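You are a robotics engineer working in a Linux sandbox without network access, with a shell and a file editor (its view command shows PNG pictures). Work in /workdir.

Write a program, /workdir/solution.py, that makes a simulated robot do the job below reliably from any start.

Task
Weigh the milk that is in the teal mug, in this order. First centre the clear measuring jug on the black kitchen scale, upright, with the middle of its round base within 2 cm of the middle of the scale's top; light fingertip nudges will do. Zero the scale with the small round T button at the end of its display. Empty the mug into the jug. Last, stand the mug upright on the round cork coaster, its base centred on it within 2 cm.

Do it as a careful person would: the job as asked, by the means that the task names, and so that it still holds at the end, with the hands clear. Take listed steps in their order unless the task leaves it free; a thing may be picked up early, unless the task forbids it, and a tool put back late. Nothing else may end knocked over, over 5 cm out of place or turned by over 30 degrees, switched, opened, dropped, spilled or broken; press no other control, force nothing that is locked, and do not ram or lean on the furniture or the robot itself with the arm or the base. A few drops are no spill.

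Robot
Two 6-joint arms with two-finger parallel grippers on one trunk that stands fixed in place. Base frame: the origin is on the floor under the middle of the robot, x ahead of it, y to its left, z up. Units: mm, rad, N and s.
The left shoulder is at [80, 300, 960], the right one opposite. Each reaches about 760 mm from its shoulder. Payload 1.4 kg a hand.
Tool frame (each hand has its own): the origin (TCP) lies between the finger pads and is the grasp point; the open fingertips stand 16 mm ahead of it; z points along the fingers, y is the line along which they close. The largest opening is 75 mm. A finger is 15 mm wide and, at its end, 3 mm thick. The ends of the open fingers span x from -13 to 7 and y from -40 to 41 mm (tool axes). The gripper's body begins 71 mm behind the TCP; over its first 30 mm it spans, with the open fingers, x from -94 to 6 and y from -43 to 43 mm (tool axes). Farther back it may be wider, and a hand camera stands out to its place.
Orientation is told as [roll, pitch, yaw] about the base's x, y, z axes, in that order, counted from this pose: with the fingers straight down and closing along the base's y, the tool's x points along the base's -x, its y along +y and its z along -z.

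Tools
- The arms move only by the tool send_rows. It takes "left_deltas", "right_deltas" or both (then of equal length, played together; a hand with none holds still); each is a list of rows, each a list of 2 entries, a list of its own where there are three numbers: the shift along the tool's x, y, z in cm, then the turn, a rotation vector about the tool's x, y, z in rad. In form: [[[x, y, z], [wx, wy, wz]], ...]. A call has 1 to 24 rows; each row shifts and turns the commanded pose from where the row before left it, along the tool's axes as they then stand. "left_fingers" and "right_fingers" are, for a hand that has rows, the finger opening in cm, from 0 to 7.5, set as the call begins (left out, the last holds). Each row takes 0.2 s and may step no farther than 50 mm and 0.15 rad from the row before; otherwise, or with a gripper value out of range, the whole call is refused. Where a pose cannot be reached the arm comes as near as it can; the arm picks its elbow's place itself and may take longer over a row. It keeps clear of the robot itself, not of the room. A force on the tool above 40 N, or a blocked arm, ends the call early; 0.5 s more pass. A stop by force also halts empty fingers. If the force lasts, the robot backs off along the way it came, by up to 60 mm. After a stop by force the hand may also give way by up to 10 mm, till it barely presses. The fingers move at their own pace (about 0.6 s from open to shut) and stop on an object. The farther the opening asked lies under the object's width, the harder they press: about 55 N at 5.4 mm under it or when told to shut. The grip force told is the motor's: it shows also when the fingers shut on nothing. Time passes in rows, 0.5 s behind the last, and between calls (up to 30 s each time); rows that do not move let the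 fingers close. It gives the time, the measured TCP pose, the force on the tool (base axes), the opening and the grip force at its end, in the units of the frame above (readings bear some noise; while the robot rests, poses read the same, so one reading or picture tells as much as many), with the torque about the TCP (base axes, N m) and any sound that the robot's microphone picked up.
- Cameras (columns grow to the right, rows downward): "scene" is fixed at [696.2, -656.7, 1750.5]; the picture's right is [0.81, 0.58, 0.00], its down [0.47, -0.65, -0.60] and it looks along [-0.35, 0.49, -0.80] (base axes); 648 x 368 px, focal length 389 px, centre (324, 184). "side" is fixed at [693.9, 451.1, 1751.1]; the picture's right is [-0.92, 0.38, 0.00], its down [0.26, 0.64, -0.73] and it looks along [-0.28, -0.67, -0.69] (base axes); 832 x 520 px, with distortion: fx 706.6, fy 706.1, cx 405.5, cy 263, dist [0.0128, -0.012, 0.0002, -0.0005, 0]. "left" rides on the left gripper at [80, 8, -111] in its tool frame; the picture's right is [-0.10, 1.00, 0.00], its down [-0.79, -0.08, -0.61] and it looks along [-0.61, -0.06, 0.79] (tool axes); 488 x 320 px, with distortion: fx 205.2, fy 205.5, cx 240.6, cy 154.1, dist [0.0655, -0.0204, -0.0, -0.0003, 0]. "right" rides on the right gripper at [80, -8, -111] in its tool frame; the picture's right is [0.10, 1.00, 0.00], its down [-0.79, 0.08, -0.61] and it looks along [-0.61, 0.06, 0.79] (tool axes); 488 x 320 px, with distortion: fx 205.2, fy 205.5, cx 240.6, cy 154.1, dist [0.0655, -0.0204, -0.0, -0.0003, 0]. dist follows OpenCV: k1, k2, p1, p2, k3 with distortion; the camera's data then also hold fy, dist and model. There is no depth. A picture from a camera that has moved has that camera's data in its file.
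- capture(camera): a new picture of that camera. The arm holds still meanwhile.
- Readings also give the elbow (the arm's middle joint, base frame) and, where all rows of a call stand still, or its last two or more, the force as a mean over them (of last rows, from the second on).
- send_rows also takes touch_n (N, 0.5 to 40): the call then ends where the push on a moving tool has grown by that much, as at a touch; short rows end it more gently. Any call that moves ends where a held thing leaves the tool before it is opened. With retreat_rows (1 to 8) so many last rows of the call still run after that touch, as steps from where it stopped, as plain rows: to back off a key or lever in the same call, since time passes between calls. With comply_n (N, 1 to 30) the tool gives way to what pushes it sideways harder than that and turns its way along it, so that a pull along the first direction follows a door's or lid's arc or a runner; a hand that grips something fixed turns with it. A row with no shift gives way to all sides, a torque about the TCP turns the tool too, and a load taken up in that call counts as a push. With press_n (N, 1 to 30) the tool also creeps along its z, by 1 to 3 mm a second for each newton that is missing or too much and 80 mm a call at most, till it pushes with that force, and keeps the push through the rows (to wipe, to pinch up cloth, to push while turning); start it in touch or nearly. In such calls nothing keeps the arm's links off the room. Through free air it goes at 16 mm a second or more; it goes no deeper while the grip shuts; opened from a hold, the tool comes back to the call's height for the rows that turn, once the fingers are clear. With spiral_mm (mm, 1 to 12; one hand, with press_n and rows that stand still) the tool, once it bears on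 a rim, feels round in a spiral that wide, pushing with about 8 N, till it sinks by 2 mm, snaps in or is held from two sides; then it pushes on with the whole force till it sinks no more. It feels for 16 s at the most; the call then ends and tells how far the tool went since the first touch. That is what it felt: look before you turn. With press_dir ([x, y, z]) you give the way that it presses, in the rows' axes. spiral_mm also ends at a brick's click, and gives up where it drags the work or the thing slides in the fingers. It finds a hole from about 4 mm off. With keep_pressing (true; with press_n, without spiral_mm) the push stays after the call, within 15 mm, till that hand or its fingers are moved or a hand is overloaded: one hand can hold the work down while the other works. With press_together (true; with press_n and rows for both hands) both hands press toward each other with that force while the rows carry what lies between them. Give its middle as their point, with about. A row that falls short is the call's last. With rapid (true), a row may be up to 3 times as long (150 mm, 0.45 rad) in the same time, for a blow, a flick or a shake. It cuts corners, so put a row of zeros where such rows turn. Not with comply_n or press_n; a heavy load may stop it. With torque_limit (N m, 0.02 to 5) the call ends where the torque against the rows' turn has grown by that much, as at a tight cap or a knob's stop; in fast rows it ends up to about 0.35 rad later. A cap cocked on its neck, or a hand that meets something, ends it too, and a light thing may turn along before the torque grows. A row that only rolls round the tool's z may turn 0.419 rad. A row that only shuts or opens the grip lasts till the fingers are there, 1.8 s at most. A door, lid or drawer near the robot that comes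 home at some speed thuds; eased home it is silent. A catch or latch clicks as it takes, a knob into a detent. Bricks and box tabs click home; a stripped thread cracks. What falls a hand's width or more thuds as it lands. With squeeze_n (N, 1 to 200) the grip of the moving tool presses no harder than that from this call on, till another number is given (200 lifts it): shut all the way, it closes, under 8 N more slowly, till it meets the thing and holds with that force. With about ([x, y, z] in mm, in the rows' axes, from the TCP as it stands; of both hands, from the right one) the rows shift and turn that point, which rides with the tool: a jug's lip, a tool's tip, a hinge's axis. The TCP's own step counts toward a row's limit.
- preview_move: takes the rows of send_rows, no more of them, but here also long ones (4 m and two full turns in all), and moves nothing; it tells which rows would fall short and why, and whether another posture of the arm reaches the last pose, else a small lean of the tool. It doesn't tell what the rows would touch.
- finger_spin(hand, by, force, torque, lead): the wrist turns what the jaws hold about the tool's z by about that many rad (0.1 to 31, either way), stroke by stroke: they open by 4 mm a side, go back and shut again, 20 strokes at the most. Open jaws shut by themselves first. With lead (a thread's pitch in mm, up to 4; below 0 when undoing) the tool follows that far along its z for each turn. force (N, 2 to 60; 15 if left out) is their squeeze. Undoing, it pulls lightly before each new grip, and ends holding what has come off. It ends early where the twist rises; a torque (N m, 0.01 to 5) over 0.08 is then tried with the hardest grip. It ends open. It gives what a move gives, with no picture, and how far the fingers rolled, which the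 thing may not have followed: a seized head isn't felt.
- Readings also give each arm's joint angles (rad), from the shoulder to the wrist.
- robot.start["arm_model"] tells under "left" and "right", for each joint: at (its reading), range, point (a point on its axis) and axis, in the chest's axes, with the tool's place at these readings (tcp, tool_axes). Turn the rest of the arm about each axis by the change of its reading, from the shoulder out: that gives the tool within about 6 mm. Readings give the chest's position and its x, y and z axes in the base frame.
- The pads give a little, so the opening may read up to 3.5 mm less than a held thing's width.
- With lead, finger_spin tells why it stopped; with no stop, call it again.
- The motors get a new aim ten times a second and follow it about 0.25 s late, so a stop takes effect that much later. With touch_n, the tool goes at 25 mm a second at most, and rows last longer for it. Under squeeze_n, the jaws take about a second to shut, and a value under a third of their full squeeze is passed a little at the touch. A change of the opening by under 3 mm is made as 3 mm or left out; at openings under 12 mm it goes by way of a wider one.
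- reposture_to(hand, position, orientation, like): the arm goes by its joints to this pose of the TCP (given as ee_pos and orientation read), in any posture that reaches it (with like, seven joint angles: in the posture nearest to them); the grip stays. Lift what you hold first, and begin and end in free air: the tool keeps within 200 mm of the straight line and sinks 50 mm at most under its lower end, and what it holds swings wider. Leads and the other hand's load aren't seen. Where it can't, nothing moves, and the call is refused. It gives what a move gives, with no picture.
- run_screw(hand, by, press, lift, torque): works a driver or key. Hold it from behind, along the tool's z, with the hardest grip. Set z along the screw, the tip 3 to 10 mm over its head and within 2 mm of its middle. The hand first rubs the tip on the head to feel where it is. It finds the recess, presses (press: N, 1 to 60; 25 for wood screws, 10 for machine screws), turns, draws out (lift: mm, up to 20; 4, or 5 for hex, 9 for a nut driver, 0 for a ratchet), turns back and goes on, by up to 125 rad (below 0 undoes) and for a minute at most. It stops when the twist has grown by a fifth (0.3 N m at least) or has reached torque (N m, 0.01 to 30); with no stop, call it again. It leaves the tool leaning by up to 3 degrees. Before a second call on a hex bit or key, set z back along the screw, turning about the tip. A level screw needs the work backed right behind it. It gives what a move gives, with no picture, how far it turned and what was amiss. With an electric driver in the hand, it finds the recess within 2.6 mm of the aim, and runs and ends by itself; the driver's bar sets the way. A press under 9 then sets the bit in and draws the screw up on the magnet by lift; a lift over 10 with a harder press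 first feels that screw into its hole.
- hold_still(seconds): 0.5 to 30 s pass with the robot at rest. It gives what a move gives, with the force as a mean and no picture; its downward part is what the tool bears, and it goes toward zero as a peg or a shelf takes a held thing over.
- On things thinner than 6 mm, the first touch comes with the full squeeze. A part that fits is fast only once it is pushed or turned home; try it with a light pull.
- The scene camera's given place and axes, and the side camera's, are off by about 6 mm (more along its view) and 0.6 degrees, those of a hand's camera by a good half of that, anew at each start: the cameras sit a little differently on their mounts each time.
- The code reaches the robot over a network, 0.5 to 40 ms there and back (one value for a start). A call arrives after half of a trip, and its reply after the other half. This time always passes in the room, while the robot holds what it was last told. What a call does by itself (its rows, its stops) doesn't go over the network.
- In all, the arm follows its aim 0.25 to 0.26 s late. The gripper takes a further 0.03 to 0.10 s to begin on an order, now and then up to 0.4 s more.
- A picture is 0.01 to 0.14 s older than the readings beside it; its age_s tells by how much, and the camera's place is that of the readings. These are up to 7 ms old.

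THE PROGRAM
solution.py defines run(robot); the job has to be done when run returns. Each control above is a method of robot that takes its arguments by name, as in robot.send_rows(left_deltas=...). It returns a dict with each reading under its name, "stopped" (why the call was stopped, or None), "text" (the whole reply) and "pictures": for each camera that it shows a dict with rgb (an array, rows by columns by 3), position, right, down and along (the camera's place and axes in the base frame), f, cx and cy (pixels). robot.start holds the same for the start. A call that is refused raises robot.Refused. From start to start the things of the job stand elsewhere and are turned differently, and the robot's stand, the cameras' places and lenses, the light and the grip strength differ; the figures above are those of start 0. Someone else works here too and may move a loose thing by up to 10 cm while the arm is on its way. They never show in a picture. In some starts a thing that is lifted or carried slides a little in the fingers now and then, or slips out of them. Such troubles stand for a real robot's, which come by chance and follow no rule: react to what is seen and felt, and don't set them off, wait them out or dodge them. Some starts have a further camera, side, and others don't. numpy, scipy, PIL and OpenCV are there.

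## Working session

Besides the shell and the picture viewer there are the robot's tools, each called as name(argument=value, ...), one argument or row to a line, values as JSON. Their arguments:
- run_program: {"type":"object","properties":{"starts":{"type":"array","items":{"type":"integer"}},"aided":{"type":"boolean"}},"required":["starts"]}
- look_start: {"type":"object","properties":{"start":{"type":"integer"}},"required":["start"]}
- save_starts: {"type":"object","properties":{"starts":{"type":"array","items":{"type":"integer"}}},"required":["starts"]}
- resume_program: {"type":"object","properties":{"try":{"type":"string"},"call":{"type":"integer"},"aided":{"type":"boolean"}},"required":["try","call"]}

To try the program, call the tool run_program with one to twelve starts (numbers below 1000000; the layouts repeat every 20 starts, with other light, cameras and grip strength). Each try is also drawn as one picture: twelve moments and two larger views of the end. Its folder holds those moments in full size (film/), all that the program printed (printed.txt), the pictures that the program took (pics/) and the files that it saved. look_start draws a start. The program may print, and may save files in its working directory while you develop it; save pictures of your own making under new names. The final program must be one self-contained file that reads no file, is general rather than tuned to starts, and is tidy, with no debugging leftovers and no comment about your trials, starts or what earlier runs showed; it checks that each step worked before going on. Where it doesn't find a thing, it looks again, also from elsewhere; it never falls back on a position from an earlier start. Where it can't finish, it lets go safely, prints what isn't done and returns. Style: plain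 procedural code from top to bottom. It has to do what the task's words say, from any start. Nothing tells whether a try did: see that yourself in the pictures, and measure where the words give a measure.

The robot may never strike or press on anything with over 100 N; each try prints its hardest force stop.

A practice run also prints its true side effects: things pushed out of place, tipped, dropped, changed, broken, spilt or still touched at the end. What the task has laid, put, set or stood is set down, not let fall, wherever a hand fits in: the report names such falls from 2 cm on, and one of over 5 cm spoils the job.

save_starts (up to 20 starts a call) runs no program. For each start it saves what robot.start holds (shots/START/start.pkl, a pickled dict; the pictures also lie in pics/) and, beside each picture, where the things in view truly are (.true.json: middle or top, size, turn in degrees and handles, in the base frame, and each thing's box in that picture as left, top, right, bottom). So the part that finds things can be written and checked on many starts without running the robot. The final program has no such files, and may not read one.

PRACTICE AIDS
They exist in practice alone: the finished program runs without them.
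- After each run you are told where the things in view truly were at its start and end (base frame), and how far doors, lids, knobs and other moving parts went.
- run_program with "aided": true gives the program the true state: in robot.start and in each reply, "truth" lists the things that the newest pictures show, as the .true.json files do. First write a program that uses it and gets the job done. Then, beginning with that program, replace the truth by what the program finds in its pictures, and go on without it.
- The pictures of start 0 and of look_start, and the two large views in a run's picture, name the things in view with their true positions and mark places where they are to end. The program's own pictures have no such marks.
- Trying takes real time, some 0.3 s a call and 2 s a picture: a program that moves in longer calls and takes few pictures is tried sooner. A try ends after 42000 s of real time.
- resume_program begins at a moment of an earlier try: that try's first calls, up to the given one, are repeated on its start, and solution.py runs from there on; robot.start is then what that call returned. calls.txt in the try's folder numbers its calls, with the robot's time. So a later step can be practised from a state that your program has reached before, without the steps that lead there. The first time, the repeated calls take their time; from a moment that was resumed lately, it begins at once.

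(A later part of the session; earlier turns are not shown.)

View /tmp/a.png

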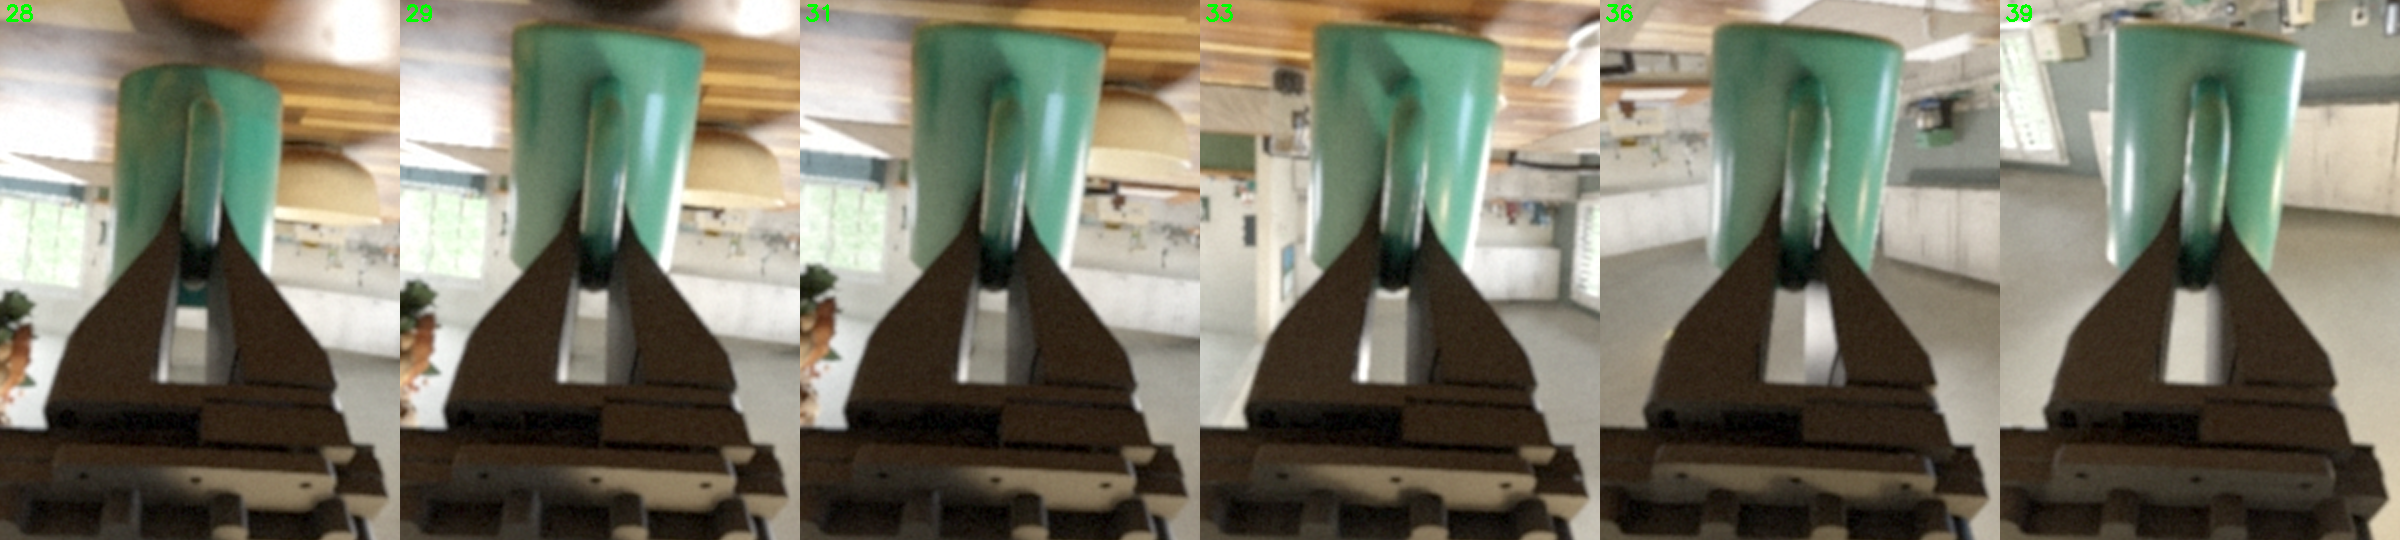

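```bash
cd /workdir/dev; wc -l parts/*; cat parts/d_move.py
```

```text
   91 parts/a_geo.py
  140 parts/b_cam.py
  124 parts/c_find.py
   60 parts/c_jug.py
  109 parts/c_mug.py
  211 parts/d_move.py
  215 parts/e_look.py
  433 parts/f_steps.py
 1383 total


# ---------------------------------------------------------------- the arms
# A hand's pose is (place, axes): the TCP and the tool's axes as columns, in the base frame.

def act(control, **arguments):
    reply = getattr(state["robot"], control)(**arguments)
    state["reading"].update(reply)
    dev_reply(control, arguments, reply)  #DEV
    return reply


def tool(hand):
    reading = state["reading"]
    axes = Rotation.from_euler("xyz", reading[hand + "_orientation"]).as_matrix() @ FINGERS_DOWN
    return np.array(reading[hand + "_ee_pos"], float), axes


def gap_of(hand):
    return state["reading"][hand + "_finger_gap"]


def arm_model(start, hand):
    """The six joints that move, with the tool's pose at their readings."""
    model, joints = start["arm_model"][hand], [0, 1, 3, 4, 5, 6]
    chest = np.array(start["chest position"])
    axis = np.array(model["axis"], float)[joints]
    return {"at": np.array(model["at"])[joints], "range": np.array(model["range"])[joints].T,
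            "point": np.array(model["point"])[joints] + chest, "axis": axis / np.linalg.norm(axis, axis=1)[:, None],
            "tcp": np.array(model["tcp"]) + chest, "axes": rotation(rotation_vector(np.array(model["tool_axes"]).T))}


def joint_room(hand, poses):
    """The least room (rad) that the joints have to their limits along these poses; below 0 if one is out of reach."""
    model, angles, room = state["arm"][hand], np.array([0, 0.5, 1.4, 0.3, 1.57, 0]), 9.0
    low, high = model["range"]
    for place, axes in poses:
        for _ in range(40):
            turn, shift, points, directions = np.eye(3), np.zeros(3), [], []
            for point, axis, own in zip(model["point"], model["axis"], rotation(model["axis"] * (angles - model["at"])[:, None])):
                points.append(turn @ point + shift)
                directions.append(turn @ axis)
                turn, shift = turn @ own, points[-1] - turn @ own @ point
            tcp = turn @ model["tcp"] + shift
            error = np.r_[place - tcp, 200 * rotation_vector(axes @ (turn @ model["axes"]).T)]
            if np.linalg.norm(error) < 0.5:
                break
            slope = np.vstack([np.cross(directions, tcp - points).T, 200 * np.transpose(directions)])
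            change = np.linalg.solve(slope.T @ slope + 25 * np.eye(6), slope.T @ error)
            angles = np.clip(angles + change * min(1, 0.4 / np.abs(change).max()), low, high)
        else:
            return -1.0
        room = min(room, (angles - low).min(), (high - angles).min(), angles[2] - 0.25)
    return room


def shifted(pose, shift):
    return pose[0] + shift, pose[1]


def between(start, way, step, turn):
    """Poses from the start through the way, at most step mm and turn rad apart."""
    (place, axes), poses = start, []
    for goal, goal_axes in way:
        twist = rotation_vector(axes.T @ goal_axes)
        count = int(max(np.linalg.norm(goal - place) / step, np.linalg.norm(twist) / turn)) + 1
        poses += [(place + (goal - place) * s, axes @ rotation(twist * s)) for s in np.arange(1, count + 1) / count]
        place, axes = goal, goal_axes
    return poses


def move(hand, way, step=35, turn=0.13, fingers=None):
    """Commands these poses in turn; returns whether all were within reach.

    A mug that is being carried goes slowly, and never much higher before its hold is checked again.
    """
    carrying = hand == "right" and state["carrying"]
    options = {} if fingers is None else {hand + "_fingers": fingers / 10}
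    poses = between(state["command"][hand], way, min(step, 12) if carrying else step, turn)
    while poses:
        rises = np.array([place[2] for place, _ in poses]) - state["command"][hand][0][2]
        count = min(24, len(poses), *np.flatnonzero(carrying & (rises > 15)) + 1)
        rows = [[((b - a) @ axes / 10).tolist(), rotation_vector(axes.T @ next_axes).tolist()]
                for (a, axes), (b, next_axes) in zip([state["command"][hand]] + poses, poses[:count])]
        reply = act("send_rows", **{hand + "_deltas": rows}, **options)
        dev_move(hand, way)  #DEV
        state["heard"] += str(reply.get("heard", ""))
        state["command"][hand], poses = poses[count - 1], poses[count:]
        if reply["stopped"]:
            state["command"][hand] = tool(hand)
            raise Stopped(f"the {hand} arm was stopped: {reply['stopped']}")
        if any("out of reach" in key for key in reply):
            state["command"][hand] = led([tool(hand)], sag_of(hand))[0]
            return False
        if carrying and rises[count - 1] > 5:
            check_hold()
    return True


def sag_of(hand):
    return state["sag"] if hand == "right" and state["held"] else np.zeros(6)


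def led(way, sag):
    """The commands that bring a sagging arm to these poses.

    The sag is a shift of the wrist and a turn about it, told from the fingers' azimuth and in mm at the TCP.
    """
    poses = []
    for place, axes in way:
        turned = rotation(about_z(azimuth(axes[:, 2])) @ sag[3:] / WRIST) @ axes
        poses.append((place + sag[:3] + WRIST * (turned - axes)[:, 2], turned))
    return poses


def go(hand, way, within=3.0, **options):
    """Moves along the way, then makes up for what the soft joints leave to go; a load's sag is kept in mind."""
    goal, goal_axes = way[-1]
    sag = sag_of(hand)
    limit = 55 if sag.any() else 12
    for _ in range(4):
        reached, way = move(hand, led(way, sag), **options), way[-1:]
        place, axes = tool(hand)
        skew = WRIST * rotation_vector(goal_axes @ axes.T) @ about_z(azimuth(goal_axes[:, 2]))
        log("      miss", goal - place, skew, "sag", sag) if limit > 12 else 0  #DEV
        if max(np.linalg.norm(goal - place), 0.6 * np.linalg.norm(skew)) < within:
            break
        if reached:
            sag[:] = np.clip(sag + np.r_[goal - place - WRIST * (goal_axes - axes)[:, 2], skew], -limit, limit)


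def grip(hand, opening, squeeze=200):
    """Sets the fingers and waits for them; returns the opening that they came to."""
    act("send_rows", **{hand + "_deltas": [[[0, 0, 0], [0, 0, 0]]] * 2, hand + "_fingers": opening / 10}, squeeze_n=squeeze)
    dev_move(hand, [tool(hand)])  #DEV
    return gap_of(hand)


def fingertip_pose(thing, point, az, pitch, roll=0):
    """The hand's pose with the fingertips at this point, counted from a thing's origin along the level axes."""
    axes = thing["tilt"] @ aim(az, pitch, roll)
    return thing["origin"] + thing["tilt"] @ point - axes @ TIP, axes


def hand_points(gap):
    """Points on the fingers, the gripper's body, the camera and the wrist, in the tool frame."""
    finger = np.vstack([np.linspace(TIP, root, 7) for root in ([7, 0, -70], [7, 23, -70], [-94, 0, -70])]) + [0, gap / 2, 0]
    return np.vstack([finger, finger * [1, -1, 1],
                      lattice(np.linspace(-94, 8, 5), np.linspace(-52, 52, 5), [-101, -71]),
                      lattice([62, 98], [-24, 0, 24], [-129, -93]),
                      lattice([-85, -44, -5], [-38, 0, 38], [-260, -200, -140])])


def mug_points():
    """Points on the mug and its handle, in its own frame."""
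    wall = np.vstack([arc(UP * z, MUG_R, 14)[:, 0] for z in np.linspace(0, MUG_H, 5)])
    return np.vstack([wall, MUG_HANDLE[:, :1] * [1.07, 0, 0] + MUG_HANDLE[:, 1:] * UP])


def clearance(hand, poses, gap, ignore=()):
    """The least distance between the hand, with what it holds, and the counter and the things known to be on it."""
    own = hand_points(gap)
    if hand == "left":
        ignore = [*ignore, "left hand"]
    elif state["held"]:
        own = np.vstack([own, mug_points() @ state["held"][1].T + state["held"][0]])
    points = np.vstack([own @ axes.T + place for place, axes in poses])
    things, beyond = state["things"], []
    for name, part, side, reach, radius, height in POSTS:
        if name in things and (part or name) not in ignore and (not part or things[name]["yaw"] is not None):
            local = points - things[name]["origin"] - (reach * level(things[name]["yaw"] + side) if part else 0)
            beyond.append((np.hypot(local[:, 0], local[:, 1]) - radius, local[:, 2] - height))
    if "counter" not in ignore:
        beyond.append((-np.inf, points[:, 2] - COUNTER))
    if "scale" in things and "scale" not in ignore:
        local = (points - things["scale"]["origin"]) @ about_z(things["scale"]["yaw"])
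        beyond.append(((np.abs(local[:, :2]) - SCALE_HALF).max(1), local[:, 2] - SCALE_TOP))
    return min(np.where((aside > 0) & (above > 0), np.hypot(aside, above), np.maximum(aside, above)).min()
               for aside, above in beyond)


def possible(hand, poses, gap, margin=12, ignore=()):
    return clearance(hand, poses, gap, ignore) > margin and joint_room(hand, led(poses, sag_of(hand))) > 0.06


def travel(hand, goal, gap=None, within=8.0, step=35):
    """Takes the hand to a pose through free air: straight if that is clear, else drawn back and over the things."""
    start, width = tool(hand), max(gap or 0, gap_of(hand))
    margin = min(25, clearance(hand, [start, goal], width) - 2)
    shoulder = state["arm"][hand]["point"][0]
    for back, up in ((0, 0), (0, 40), (60, 0), (60, 30), (60, 70), (130, 0), (130, 40), (130, 110)):
        way = [shifted(pose, up * UP - back * level(azimuth(pose[0] - shoulder))) for pose in (start, goal) if back or up] + [goal]
        if (clearance(hand, between(start, way, 15, 0.1), width) > margin
                and joint_room(hand, led(between(start, way, 90, 0.5), sag_of(hand))) > 0.02):
            log("   travel", back, up)  #DEV
            return go(hand, way, within, step=step, fingers=gap)
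    raise Failed(f"there is no free way for the {hand} hand")


def look(camera):
    """A new view from this camera. A hand's camera is placed by where it sees the open fingers."""
    view = make_view(act("capture", camera=camera)["pictures"][camera])
    if camera not in HANDS:
        return dict(view, pivot=view["position"], slack=(1, 0.02))
    place, axes = tool(camera)
    own = reframe(view, place, axes)
    if gap_of(camera) > 70:
        state["mount"][camera] = max(state["mount"][camera], mount_error(own, gap_of(camera)), key=lambda fit: fit[1])
    shift = state["mount"][camera][0]
    free = gripper_mask(dict(own, position=own["position"] + shift), gap_of(camera))
    return dict(view, position=view["position"] + axes @ shift, free=free, pivot=place, slack=(7, 3.5))
```

```bash
cd /workdir/dev; cat parts/f_steps.py
```

```text
# ---------------------------------------------------------------- the steps

def rim_pinch(thing, radius, height, az, side, pitch, roll=0):
    """The hand's pose with one finger inside a rim and one outside, to the left (side 1) or right of its middle."""
    ahead = min(20, 10 / np.tan(np.radians(pitch)))
    return fingertip_pose(thing, radius * level(az + 90 * side) + ahead * level(az) + (height - 20) * UP, az, pitch, roll)


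def over_rim(pinch):
    """The pose above a rim pinch. The fingers lie a little flatter there, which saves reach."""
    place, axes = pinch
    flatter = rotation(np.radians(-6) * level(azimuth(axes[:, 2]) + 90)) @ axes
    return place + 47 * UP + (axes - flatter) @ TIP, flatter


def backed(pose, distance, rise):
    """The pose drawn back level from where its fingers point, and raised."""
    return shifted(pose, rise * UP - distance * level(azimuth(pose[1][:, 2])))


def leave_rim():
    """Takes the open fingers up out of a rim and back."""
    above = over_rim(tool("right"))
    go("right", [above], within=8, step=20)
    move("right", [backed(above, 100, 0)])


def slide_jug(spot):
    """Pinches the jug's rim and slides it to the scale's middle, while the left hand's camera watches."""
    tag("slide jug")  #DEV
    yaw = jug_yaw(spot)
    scale = see_scale()
    jug = state["things"]["jug"]
    jug.update(origin=scale["origin"] + axes_of(scale) @ spot, tilt=scale["tilt"], yaw=yaw)
    options = []
    for rank, (az, side) in enumerate((az, side) for az in (45, 55, 35, 20, 5, -10) for side in (1, -1)):
        for pitch in (45, 38, 32, 27, 23, 19, 15, 11):
            pinch = rim_pinch(jug, JUG_RIM_R, JUG_H, az, side, pitch, -4 * side)
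            if joint_room("right", [shifted(over_rim(pinch), 5 * UP), pinch]) > 0.06:
                apart = np.abs(wrap(az + 80 * side - yaw))
                options.append((min(apart, 195 - apart, 30) - rank + pitch / 5, az, pinch))
                break
    if not options:
        raise Failed("the jug is out of reach")
    _, az, pinch = max(options, key=lambda option: option[0])
    log("   jug yaw", yaw, "az", az, "pitch", np.degrees(np.arcsin(-pinch[1][2, 2])))  #DEV
    travel("right", backed(over_rim(pinch), 90, 3), 52)
    go("right", [over_rim(pinch)])
    if np.linalg.norm(watch_jug(spot, 110) - spot) < 14:
        go("right", [pinch], step=15)
        if grip("right", 0, 25) > 1:
            spot = watch_jug(spot, 25)
            for lift in (3, 0, 0):
                shift = -about_z(scale["yaw"]) @ (spot * [1, 1, 0])
                if np.linalg.norm(shift) < 4:
                    break
                go("right", [shifted(tool("right"), shift + lift * UP)], step=9)
                spot = watch_jug((0, 0), 20 + np.linalg.norm(shift) / 2)
        grip("right", 45)
        leave_rim()
    else:
        move("right", [backed(tool("right"), 100, 0)])
    travel("right", scale_viewpoint("right", scale), 75)


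def centre_jug():
    for allowed in (9, 10, 11, 13, 15):
        spot = watch_jug()
        if np.linalg.norm(spot[:2]) < allowed:
            return
        slide_jug(spot)
    raise Failed("the jug does not come to the middle of the scale")


def jug_is_off(allowed):
    return np.linalg.norm(watch_jug()[:2]) > allowed


def zero_scale():
    for aside in ((-3, 0), (-11, 0), (-3, -9), (-3, 9), (5, 0)):
        tag("tare")  #DEV
        scale = see_scale()
        button = about_z(scale["yaw"]) @ (BUTTON + [*aside, 0])
        way = first_possible("right", ([fingertip_pose(scale, button + rise * UP, scale["yaw"] + az, pitch) for rise in (22, 0)]
                                       for pitch in (44, 38, 50) for az in (20, 5, 35, -10)), 0, 4, ["scale", "left hand"])
        if way is None:
            raise Failed("the T button is out of reach")
        above, on = way
        travel("right", above, 0, within=4)
        state["heard"] = ""
        for push in (4, 12, 22, 36):
            if "click" not in state["heard"]:
                move("right", led([shifted(on, -7 * UP)], push * np.array([-0.2, 0, -0.52, 0, 0.66, 0])), step=7)
        move("right", [shifted(above, 15 * UP)], step=15)
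        travel("right", scale_viewpoint("right", scale), 75)
        digits = digits_shown(watch_scale())
        log("   heard", state["heard"], digits)  #DEV
        if digits == 1 or (digits == 0 and "click" in state["heard"]):
            return
    raise Failed("the display does not go to zero")


def handle_grasp(mug, yaw, pitch):
    """The hand's pose with the mug's handle between the fingers, their tips close to its wall."""
    return fingertip_pose(mug, (MUG_R + 7) * level(yaw) + 44 * UP, yaw + 180, pitch)


def plan_turn(mug):
    """The rim pinch and the angle by which the right hand can best turn the handle toward its shoulder."""
    need = wrap(bearing_of(mug) + 180 - mug["yaw"])
    sense, options = np.sign(need), []
    for side in (-1, 1):
        for pitch in (42, 35, 28):
            for first in sense * np.arange(-40, 11, 10):
                turns = sense * np.arange(0, min(abs(need) + 5, 41 - sense * first), 10)
                pinches = [rim_pinch(mug, MUG_R - 2.5, MUG_H, first + turn, side, pitch) for turn in turns]
                angle, room = 0, clearance("right", pinches[:1], 36, ["mug"])
                for turn, pinch in zip(turns, pinches):
                    if not possible("right", [shifted(pinch, 48 * UP), pinch], 36, 18, ["mug", "mug handle"]):
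                        break
                    angle = turn
                if angle and room > 3:
                    merit = abs(angle) + pitch / 4 - abs(first + angle / 2) / 10 + 2.5 * min(room, 18)
                    options.append((merit, first, side, pitch, angle))
                    if room > 18:
                        break
    if not options:
        raise Failed("the mug cannot be turned so that its handle is within reach")
    return max(options)[1:]


def see_mug(viewpoint):
    """The mug with its yaw, seen from the right hand."""
    expected = state["things"].get("mug", {}).get("yaw")
    mug = inspect("right", "mug", viewpoint)
    mug["yaw"] = mug_yaw(mug, expected)
    log("   mug yaw", mug["yaw"], "true", true("mug"))  #DEV
    return mug


def mug_viewpoint(mug, preferred=()):
    """A free pose before the mug, from a preferred direction or else from about the shoulder's."""
    upright, azimuths = dict(mug, tilt=np.eye(3)), [*preferred, *(bearing_of(mug) + np.array([0, -15, 15, -30]))]
    poses = first_possible("right", ([fingertip_pose(upright, (MUG_H + 22) * UP - back * level(az), az, pitch)]
                                     for az in azimuths for back in (115, 95) for pitch in (42, 35, 50, 28)), 75, 15)
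    return poses and poses[0]


def turn_mug(mug):
    """Pinches the mug's rim and turns it on the spot."""
    tag("turn mug")  #DEV
    az, side, pitch, angle = plan_turn(mug)
    log("   plan", az, side, pitch, angle)  #DEV
    before = mug
    mug = see_mug(lambda thing: mug_viewpoint(thing, (az, az / 2)))
    if np.linalg.norm((mug["origin"] - before["origin"])[:2]) > 30 or abs(wrap(mug["yaw"] - before["yaw"])) > 25:
        return
    way = [rim_pinch(mug, MUG_R - 2.5, MUG_H, az + turn, side, pitch) for turn in np.linspace(0, angle, 9)]
    above = shifted(way[0], 45 * UP)
    go("right", [backed(above, 80, 5), above], fingers=36)
    go("right", [way[0]], step=15)
    if grip("right", 0, 25) > 1:
        move("right", [shifted(pose, 5 * UP) for pose in way[1:]], turn=0.07)
        mug["yaw"] += angle
    log("   turned", true("mug"))  #DEV
    grip("right", 36)
    leave_rim()


def take_mug():
    """Turns the mug till its handle is within reach, and lifts it by the handle."""
    for _ in range(8):
        if state["held"]:
            return
        tag("take mug")  #DEV
        mug = see_mug(mug_viewpoint)
        grasp = handle_grasp(mug, mug["yaw"], GRASP_PITCH)
        if not possible("right", [backed(grasp, 70, 25), grasp, shifted(grasp, 60 * UP)], 50, 12, ["mug", "mug handle", "counter"]):
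            turn_mug(mug)
            continue
        yaw = mug["yaw"]
        mug = see_mug(lambda thing: backed(handle_grasp(dict(thing, tilt=np.eye(3)), yaw, GRASP_PITCH), 70, 25))
        if abs(wrap(mug["yaw"] - yaw)) > 20:
            continue
        grasp = handle_grasp(mug, mug["yaw"], GRASP_PITCH)
        go("right", [backed(grasp, 45, 4)], fingers=50)
        go("right", [grasp], step=15)
        log("   at handle", true("mug"))  #DEV
        if 3 < grip("right", 0) < 25:
            state["held"] = (mug["origin"] - grasp[0]) @ grasp[1], grasp[1].T @ axes_of(mug)
            state["sag"], state["home"] = np.array([0.0, 0, 6, 0, -12, 0]), state["things"].pop("mug")
            state["carrying"] = True
            go("right", [shifted(grasp, 40 * UP)], within=8)
            log("   lifted", true("mug"))  #DEV
        else:
            grip("right", 50)
            move("right", [backed(tool("right"), 70, 10)])
    raise Failed("the mug cannot be taken by its handle")


def holding(origin, axes):
    """The hand's pose that gives the held mug this origin and these axes."""
    own = axes @ state["held"][1].T
    return origin - own @ state["held"][0], own


def pour_way(jug, az, lip):
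    """The hand's poses as the mug comes over the jug and tips over its lip, so many degrees left of the fingers' way."""
    facing, rim, upright = level(az + lip), jug + JUG_H * UP, about_z(az + 180)
    way = [holding(rim + 25 * UP - 100 * level(az) - 50 * facing, upright)]
    for tilt, back, above in POUR:
        axes = rotation(np.cross(UP, facing) * np.radians(tilt)) @ upright
        way.append(holding(rim + above * UP - back * level(az + lip / 2) - axes @ (MUG_R * level(180 + lip) + MUG_H * UP), axes))
    return way


def plan_pour(jug):
    """The way of pouring that leaves the joints the most room, with as much in hand for the sag as can be had."""
    for share in (1.25, 0.8, 0.3):
        options = []
        for az, lip in lattice(np.arange(-10, 71, 10), [75, 90, 105]):
            way = pour_way(jug, az, lip)
            there, back = between(way[0], way, 50, 0.3), between(way[-1], way[-2:2:-1] + way[:1], 50, 0.3)
            if clearance("right", there + back, 10) > 3:
                room = joint_room("right", led(there, share * state["sag"]) + led(back, 0.55 * share * state["sag"]))
                if room > 0.03:
                    options.append((min(room, 0.25) - abs(lip - 85) / 500 - abs(az - 35) / 1000, az, lip))
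        if options:
            log("   pour", share, np.array(max(options)) * [100, 1, 1])  #DEV
            return max(options)[1:]
    raise Failed("the jug is out of reach for pouring")


def check_jug():
    """Where the jug stands, if it is still in the middle of the scale."""
    if jug_is_off(17):
        raise Stopped("the jug has been moved")
    return state["things"]["jug"]["origin"]


def pour():
    """Tips the held mug over the jug, waits for it to drain, and brings it back upright."""
    tag("pour")  #DEV
    jug = check_jug()
    az, lip = plan_pour(jug)
    travel("right", pour_way(jug, az, lip)[0])
    check_hold()
    error = reading_error()
    log("   error", error), dev_lip(lip)  #DEV
    go("right", pour_way(jug - error, az, lip)[1:2], within=8, turn=0.07)
    check_hold()
    jug = check_jug() - reading_error()
    log("   error", state["things"]["jug"]["origin"] - jug), dev_lip(lip)  #DEV
    way, state["carrying"] = pour_way(jug, az, lip), False
    go("right", way[2:3], within=5, step=12, turn=0.05)
    dev_lip(lip)  #DEV
    tipping = [led([pose], share * state["sag"])[0] for pose, share in zip(way[3:], (1, 0.85, 0.65, 0.6))]
    move("right", tipping, step=15, turn=0.05)
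    state["sag"] *= 0.6
    act("hold_still", seconds=3)
    state["emptied"] = True
    look(state["fixed"][0]), dev_lip(lip)  #DEV
    go("right", way[-2:2:-1] + way[:1], within=10, step=20, turn=0.11)
    state["carrying"] = True


def empty_mug():
    if not state["emptied"]:
        if jug_is_off(15):
            centre_jug()
            zero_scale()
        take_mug()
        pour()
    if digits_shown(watch_scale()) == 1:
        raise Failed("the scale shows no milk in the jug")


def upright(thing, az, rise):
    """The hand's pose that holds the mug over a thing, as upright as it can be with the hand nowhere below it."""
    for lean in np.radians(np.arange(0, 31, 3)):
        place, axes = holding(MUG_R * np.sin(lean) * UP, about_z(az + 180) @ rotation([0, -lean, 0]))
        if (hand_points(10) @ axes.T + place)[:, 2].min() > 2:
            break
    return thing["origin"] + thing["tilt"] @ (place + rise * UP), thing["tilt"] @ axes


def standing_azimuth(thing):
    """A direction from which the hand can stand the mug on a thing."""
    for az in bearing_of(thing) + np.array([0, 15, -15, 30, -30, 45]):
        if possible("right", [upright(thing, az, rise) for rise in (50, COASTER_H)], 10, 12, ["counter"]):
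            return az
    raise Failed("the place for the mug is out of reach")


def set_down(thing, height):
    """Stands the mug on a thing of this height, lets go and draws back."""
    az, state["carrying"] = azimuth(tool("right")[1][:, 2]), False
    if held_mug()[0][2] > thing["origin"][2] + height + 12:
        go("right", [upright(thing, az, height + 18)], within=4, step=15)
    log("   over", true("mug"), true("coaster"))  #DEV
    on = upright(thing, az, height - 2)
    move("right", led([shifted(on, -8 * UP)], state["sag"]) + [on], step=6)
    if np.linalg.norm(tool("right")[0] - on[0]) > 12:
        state["command"]["right"] = tool("right")
        move("right", [on], step=6)
    log("   on", true("mug"))  #DEV
    state["held"] = None
    state["things"]["mug"] = dict(thing, yaw=az + 180)
    grip("right", 50)
    move("right", [backed(on, 50, 6), backed(on, 80, 45)], step=20)
    log("   left", true("mug"))  #DEV


def put_back():
    """Stands the held mug where it was taken from."""
    home = state["home"]
    if np.linalg.norm((held_mug()[0] - home["origin"])[:2]) > 30:
        travel("right", upright(home, standing_azimuth(home), 40), step=20)
    set_down(home, 0)


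def coaster_viewpoint(coaster):
    """A pose from which the hand's camera sees the coaster beside the held mug."""
    coaster, az = dict(coaster, tilt=np.eye(3)), bearing_of(coaster)
    poses = first_possible("right", ([fingertip_pose(coaster, 130 * UP - 95 * level(az) + aside * level(az + 90), az, pitch)]
                                     for aside in (105, -105, 75, -75, 0) for pitch in (50, 44)), 10, 25)
    return poses and poses[0]


def approach_coaster():
    """Brings the held mug before the coaster, and returns the coaster as seen from there."""
    for _ in range(3):
        coaster = inspect("right", "coaster", coaster_viewpoint, None)
        az = standing_azimuth(coaster)
        travel("right", fingertip_pose(coaster, 104 * UP - 76 * level(az), az, 39), within=5)
        offset, votes = coaster_under(reframe(check_hold(), coaster["origin"] + COASTER_H * UP, coaster["tilt"]))
        log("   coaster again", offset, votes)  #DEV
        if votes > 0.3 and np.linalg.norm(offset[:2]) < 25:
            return dict(coaster, origin=coaster["origin"] + offset @ level(az + 90) * level(az + 90) - 4 * level(az))
    return coaster


def stand_mug():
    for allowed in (13, 15, 17):
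        take_mug()
        tag("stand")  #DEV
        check_hold()
        set_down(approach_coaster(), COASTER_H)
        yaw = state["things"]["mug"]["yaw"]
        mug = inspect("right", "mug", lambda thing: mug_viewpoint(thing, [yaw - 180]))
        mug["yaw"] = yaw
        offset, votes = coaster_under(reframe(mug["view"], mug["origin"], mug["tilt"]))
        log("   coaster under", offset, votes, true("mug") and true("coaster")[0] - true("mug")[0])  #DEV
        if votes > 0.36 and np.linalg.norm(offset[:2]) < allowed:
            move("right", [backed(tool("right"), 50, 25)])
            return
    raise Failed("the mug does not come to the middle of the coaster")


def keep_jug_centred():
    if jug_is_off(16):
        centre_jug()


def let_go():
    """Frees the right hand: it stands the mug back where it still holds it, and else opens and lifts clear."""
    state["carrying"] = False
    if state["held"]:
        if grip("right", 0) > 3:
            see_hold(look("right"))
            put_back()
            return
        yaw = azimuth(tool("right")[1][:, 2]) + 180
        state["things"]["mug"] = {"origin": held_mug()[0] * [1, 1, 0] + COUNTER * UP, "tilt": np.eye(3), "yaw": yaw}
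        state["held"], state["command"]["right"] = None, tool("right")
    grip("right", np.clip(gap_of("right"), 40, 75))
    leave_rim()


def carry_out(step):
    """Runs a step, and runs it anew where a move is stopped or the mug slips."""
    for attempt in range(6):
        try:
            if attempt:
                let_go()
            return step()
        except Stopped as trouble:
            print(f"Trying again: {trouble}.")
    raise Failed("the arm keeps being stopped")


def raise_hands():
    """Brings hands that start low up above the counter's level, short of its edge."""
    for hand in HANDS:
        place, axes = tool(hand)
        if place[2] < COUNTER + 80:
            x = min(place[0], 310)
            move(hand, [(np.array([x, place[1], z]), axes) for z in (place[2], COUNTER + 110)])


def begin(robot):
    start = robot.start
    state.update(robot=robot, reading=dict(start), held=None, carrying=False, emptied=False,
                 heard="", things={}, mismatch=np.zeros(3),
                 fixed=[camera for camera in ("side", "scene") if camera in start["pictures"]],
                 mount={hand: (np.zeros(3), 0) for hand in HANDS}, arm={hand: arm_model(start, hand) for hand in HANDS})
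    state["command"] = {hand: tool(hand) for hand in HANDS}
    dev_begin(robot)  #DEV


def survey():
    raise_hands()
    for hand, name in (("left", "scale"), ("right", "mug"), ("right", "coaster")):
        locate(hand, name)


def run(robot):
    begin(robot)
    steps = [("find the things", survey), ("centre the jug on the scale", centre_jug), ("zero the scale", zero_scale),
             ("empty the mug into the jug", empty_mug), ("stand the mug on the coaster", stand_mug),
             ("check that the jug is still centred", keep_jug_centred)]
    try:
        while steps:
            carry_out(steps[0][1])
            del steps[0]
    except (Failed, robot.Refused) as trouble:
        print(f"Not done: {'; '.join(name for name, _ in steps)} ({trouble}).")
        try:
            let_go()
        except (Failed, robot.Refused) as trouble:
            print(f"The right hand stays where it is: {trouble}.")
```

```bash
cd /workdir/dev; cat parts/e_look.py; cat build.py; cat ed.py; cat lg.sh
```

```text
# ---------------------------------------------------------------- looking for things
# A thing has an origin, the tilt that the camera's error gives it, and a yaw: of the mug and the
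# jug, the way that the handle points.

def axes_of(thing):
    return thing["tilt"] @ about_z(thing["yaw"])


def bearing_of(thing):
    """The azimuth at which a thing lies from the right shoulder."""
    return azimuth(thing["origin"] - state["arm"]["right"]["point"][0])


def recognise(name, view, near=None, reach=150):
    """The scale, the mug or the coaster in this view, or None."""
    if name == "scale":
        pose, score = find_scale(view, near)
        good, yaw = score > (0.4 if near is None else 0.6), pose[2]
    elif name == "mug":
        pose, score, teal = find_mug(view, near, reach)
        good, yaw = score > 0.35 and teal > 0.3, None
    else:
        taken = [(state["things"][other]["origin"], size) for other, size in (("scale", 120), ("mug", 50)) if other in state["things"]]
        pose, score = find_coaster(view, near, reach, taken)
        good, yaw = score > (0.35 if near is None else 0.24), 0.0
    origin, axes = frame_of(view, pose)
    dev_seen(name, origin, pose, score)  #DEV
    return {"origin": origin, "tilt": axes @ about_z(-pose[2]), "yaw": yaw, "view": view, "score": score} if good else None


def sightings(hand, name):
    """Places where a thing seems to be: as last known, then in view after view, with the hand drawn back to look too."""
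    if name in state["things"]:
        yield state["things"][name]
    for bearing in (None, 0, 25, -25, 50):
        cameras = state["fixed"]
        if bearing is not None:
            az = -HANDS[hand] * bearing
            lookout = state["arm"][hand]["point"][0] * [1, 1, 0] + 220 * level(az) + (COUNTER + 160) * UP, aim(az, 66)
            if not possible(hand, [lookout], 75, 25):
                continue
            travel(hand, lookout, None if sag_of(hand).any() else 75)
            cameras = cameras + [hand]
        seen = [recognise(name, look(camera)) for camera in cameras]
        yield from sorted(filter(None, seen), key=lambda thing: -thing["score"])


def locate(hand, name):
    for thing in sightings(hand, name):
        state["things"][name] = thing
        return thing
    raise Failed(f"the {name} is nowhere to be seen")


def inspect(hand, name, viewpoint, gap=75):
    """Sees a thing from close by, with the hand at viewpoint(thing); searches on where it is not there."""
    for thing in sightings(hand, name):
        for _ in range(3):
            state["things"][name] = thing
            goal = viewpoint(thing)
            if goal is None:
                break
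            if np.linalg.norm(goal[0] - tool(hand)[0]) > (65 if hand == "left" else 20) or np.trace(goal[1].T @ tool(hand)[1]) < 2.97:
                travel(hand, goal, gap)
            seen = recognise(name, look(hand), thing["origin"])
            if seen is None:
                break
            if np.linalg.norm((seen["origin"] - thing["origin"])[:2]) < (65 if hand == "left" else 45):
                state["things"][name] = seen
                return seen
            thing = seen
    raise Failed(f"the {name} is not to be found within reach")


def first_possible(hand, choices, gap, margin=12, ignore=()):
    """The first of these lists of poses that the hand can take, or None."""
    return next((poses for poses in choices if possible(hand, poses, gap, margin, ignore)), None)


def scale_viewpoint(hand, scale):
    """A pose beside the scale's near end from which the hand's camera sees all of it."""
    offset, az, steepest = ((-165, 110, 150), -30, 48) if hand == "left" else ((-165, -85, 115), 22, 60)
    upright = dict(scale, tilt=np.eye(3))
    poses = first_possible(hand, ([fingertip_pose(upright, np.add(offset, [ahead, 0, 0]), az, pitch)]
                                  for ahead in (0, -40, 40, -80) for pitch in range(steepest, 34, -5)), 75)
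    return poses and poses[0]


def watch_scale():
    """The left hand's view of the scale, told in the scale's frame."""
    scale = inspect("left", "scale", lambda thing: scale_viewpoint("left", thing))
    place, axes = tool("left")
    view = reframe(scale["view"], scale["origin"], axes_of(scale))
    scale["origin"] = scale["origin"] + state["mismatch"]
    state["things"]["left hand"] = {"origin": (place - 75 * axes[:, 2] + state["mismatch"]) * [1, 1, 0] + COUNTER * UP}
    return view


def see_scale():
    """The scale as the right hand sees it. What the left hand sees is from now on told in the right one's readings."""
    scale = inspect("right", "scale", lambda thing: scale_viewpoint("right", thing))
    watch_scale()
    state["mismatch"] = state["mismatch"] + scale["origin"] - state["things"]["scale"]["origin"]
    log("   mismatch", state["mismatch"])  #DEV
    state["things"]["scale"] = scale
    return scale


def fixed_views():
    """New views from those fixed cameras that see the scale, told in the scale's frame."""
    scale, views = state["things"]["scale"], []
    for view in map(look, state["fixed"]):
        guess = np.r_[scale["origin"][:2], scale["yaw"], 0, 0, 0]
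        pose, quality = fit_scale(view, climb(view, lambda tries: scale_votes(view, tries), guess, 15, 2)[0])
        log("   fixed", pose, quality)  #DEV
        if quality > 0.45:
            views.append(seen_from(view, pose))
    return views


def watch_jug(near=(0, 0), reach=130):
    """Where the middle of the jug's base is, in the scale's frame."""
    for _ in range(3):
        view = watch_scale()
        spot, votes = find_jug(view, near, reach)
        log("   see jug", spot, votes, state["rival"], "true", dev_jug(), "digits", digits_shown(view))  #DEV
        if votes > 0.3:
            scale = state["things"]["scale"]
            jug = state["things"].setdefault("jug", {"yaw": None})
            jug["origin"] = scale["origin"] + axes_of(scale) @ spot
            return spot
        near, reach = (0, 0), 160
        move("left", [shifted(tool("left"), -30 * UP)])
    raise Failed("the jug is not to be seen")


def jug_yaw(spot):
    """The way that the jug's handle points, by the votes of all cameras that see the scale."""
    shifts = lattice([-2.5, 0, 2.5], [-2.5, 0, 2.5], [0])
    votes = sum(np.max([jug_handle_votes(view, spot + shift) for shift in shifts], 0)
                for view in fixed_views() or [watch_scale()])
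    return state["things"]["scale"]["yaw"] + np.argmax(votes)


def mug_yaw(mug, expected):
    """The way that the mug's handle points. Where the mug hides it from the hand, other cameras help."""
    votes = handle_votes(reframe(mug["view"], mug["origin"], mug["tilt"]))
    log("   handle", votes.argmax(), votes.max(), "expected", expected)  #DEV
    for camera in state["fixed"]:
        if votes.max() < 0.15:
            view = look(camera)
            pose, support, teal = find_mug(view, mug["origin"], 35)
            if support > 0.6 and teal > 0.3:
                votes = votes + handle_votes(seen_from(view, pose))
            log("   handle", camera, support, teal, votes.argmax(), votes.max())  #DEV
    if expected is not None:
        votes = votes + 0.05 * np.exp(-(wrap(np.arange(360) - expected) / 20) ** 2)
    return float(np.argmax(votes))


def mug_view(view, origin, axes, slack):
    """The view, told as if a lifted mug with this pose stood on the counter; it tips about its handle."""
    return dict(reframe(view, origin - axes @ (COUNTER * UP), axes), pivot=(COUNTER + 55) * UP + [62, 0, 0], slack=slack)


def held_mug():
    """The origin and axes of the mug in the right hand."""
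    (place, axes), (origin, own) = tool("right"), state["held"]
    return place + axes @ origin, axes @ own


def see_hold(sight):
    """Fits how the mug sits in the fingers, as it may have slid along its handle or tipped; tells if it sits well."""
    view, (origin, axes) = mug_view(sight, *held_mug(), (10, 6)), state["held"]
    slides = np.arange(-50.0, 11, 2)
    inside, outside = mug_votes(view, np.outer(COUNTER + slides, UP))
    pose, support, teal = fit_mug(view, [0, 0, 0, slides[np.argmax(inside - outside)], 0, 0], 1.0)
    if support < 0.3 or teal < 0.2:
        log("   hold lost", pose, support, teal)  #DEV
        return False
    if np.abs(pose[3:]).max() > 3:
        shift, turn = frame_of(view, pose)
        origin, axes = state["held"] = origin + axes @ (shift - COUNTER * UP), axes @ turn
    height, pitch = -origin @ axes[:, 2], np.degrees(np.arcsin(-axes[2, 2]))
    log("   hold", pose, support, teal, "tcp", -origin @ axes, "pitch", pitch, true("mug"))  #DEV
    return height < 70 and pitch > GRASP_PITCH - 18


def check_hold():
    """Makes sure, by feel and by sight, that the mug is still held well; returns the hand's view."""
    sight = look("right")
    if gap_of("right") < 3 or state["reading"]["right_grip_force"] < 15 or not see_hold(sight):
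        raise Stopped("the mug has slipped in the fingers")
    return sight


def reading_error():
    """How far the held mug lies from where the readings put it, by the cameras that see both it and the scale."""
    views = [watch_scale()] + fixed_views()
    scale, (origin, axes) = state["things"]["scale"], held_mug()
    origin, axes = (origin - scale["origin"]) @ about_z(scale["yaw"]), about_z(-scale["yaw"]) @ axes
    weights, moment = np.eye(3) / 15 ** 2, np.zeros(3)
    for view in views:
        own = mug_view(view, origin, axes, (12, 2))
        pose, support, teal = find_mug(own, (0, 0), 35)
        if support > 0.35 and teal > 0.3:
            error = axes @ (placed(own, pose, UP * MUG_H / 2) - UP * (COUNTER + MUG_H / 2))
            ray = origin + axes @ UP * MUG_H / 2 + error - view["position"]
            depth = np.outer(ray, ray) / (ray @ ray)
            weight = (np.eye(3) - depth) / 3 ** 2 + depth / (0.05 * np.linalg.norm(ray)) ** 2
            weights, moment = weights + weight, moment + weight @ error
            log("      error", error)  #DEV
    return about_z(scale["yaw"]) @ np.linalg.solve(weights, moment)
import sys,glob,re
final=len(sys.argv)>1 and sys.argv[1]=='final'
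main=sys.argv[1] if len(sys.argv)>1 and not final else None
s=''.join(open(f).read() for f in sorted(glob.glob('/workdir/dev/parts/[a-z]_*.py')))
if final: s=''.join(l for l in s.splitlines(True) if '#DEV' not in l)
else:
    s+='\n\n'+open('/workdir/dev/devlog.py').read()
    if main: s+='\n\n'+open(main).read()
open('/workdir/solution.py','w').write(s)
compile(s,'solution','exec'); print(len(s.splitlines()),'lines')
def sub(f,a,b):
    s=open(f).read(); assert a in s,(f,a); open(f,'w').write(s.replace(a,b,1))
def cut(f,a,b,new):
    s=open(f).read(); i=s.index(a); j=s.index(b,i) if b else len(s); open(f,'w').write(s[:i]+new+s[j:])
A,B,C,J,M,D,E,F=['/workdir/dev/parts/'+n for n in('a_geo.py','b_cam.py','c_find.py','c_jug.py','c_mug.py','d_move.py','e_look.py','f_steps.py')]
#!/bin/bash
# brief log of a run
grep -v "shot\|miss\|travel 0 0\|^ *[0-9]* *[0-9.]* [lr] " /workdir/runs/$1/log.txt | sed 's/array//g; s/  */ /g' | cut -c1-140
```

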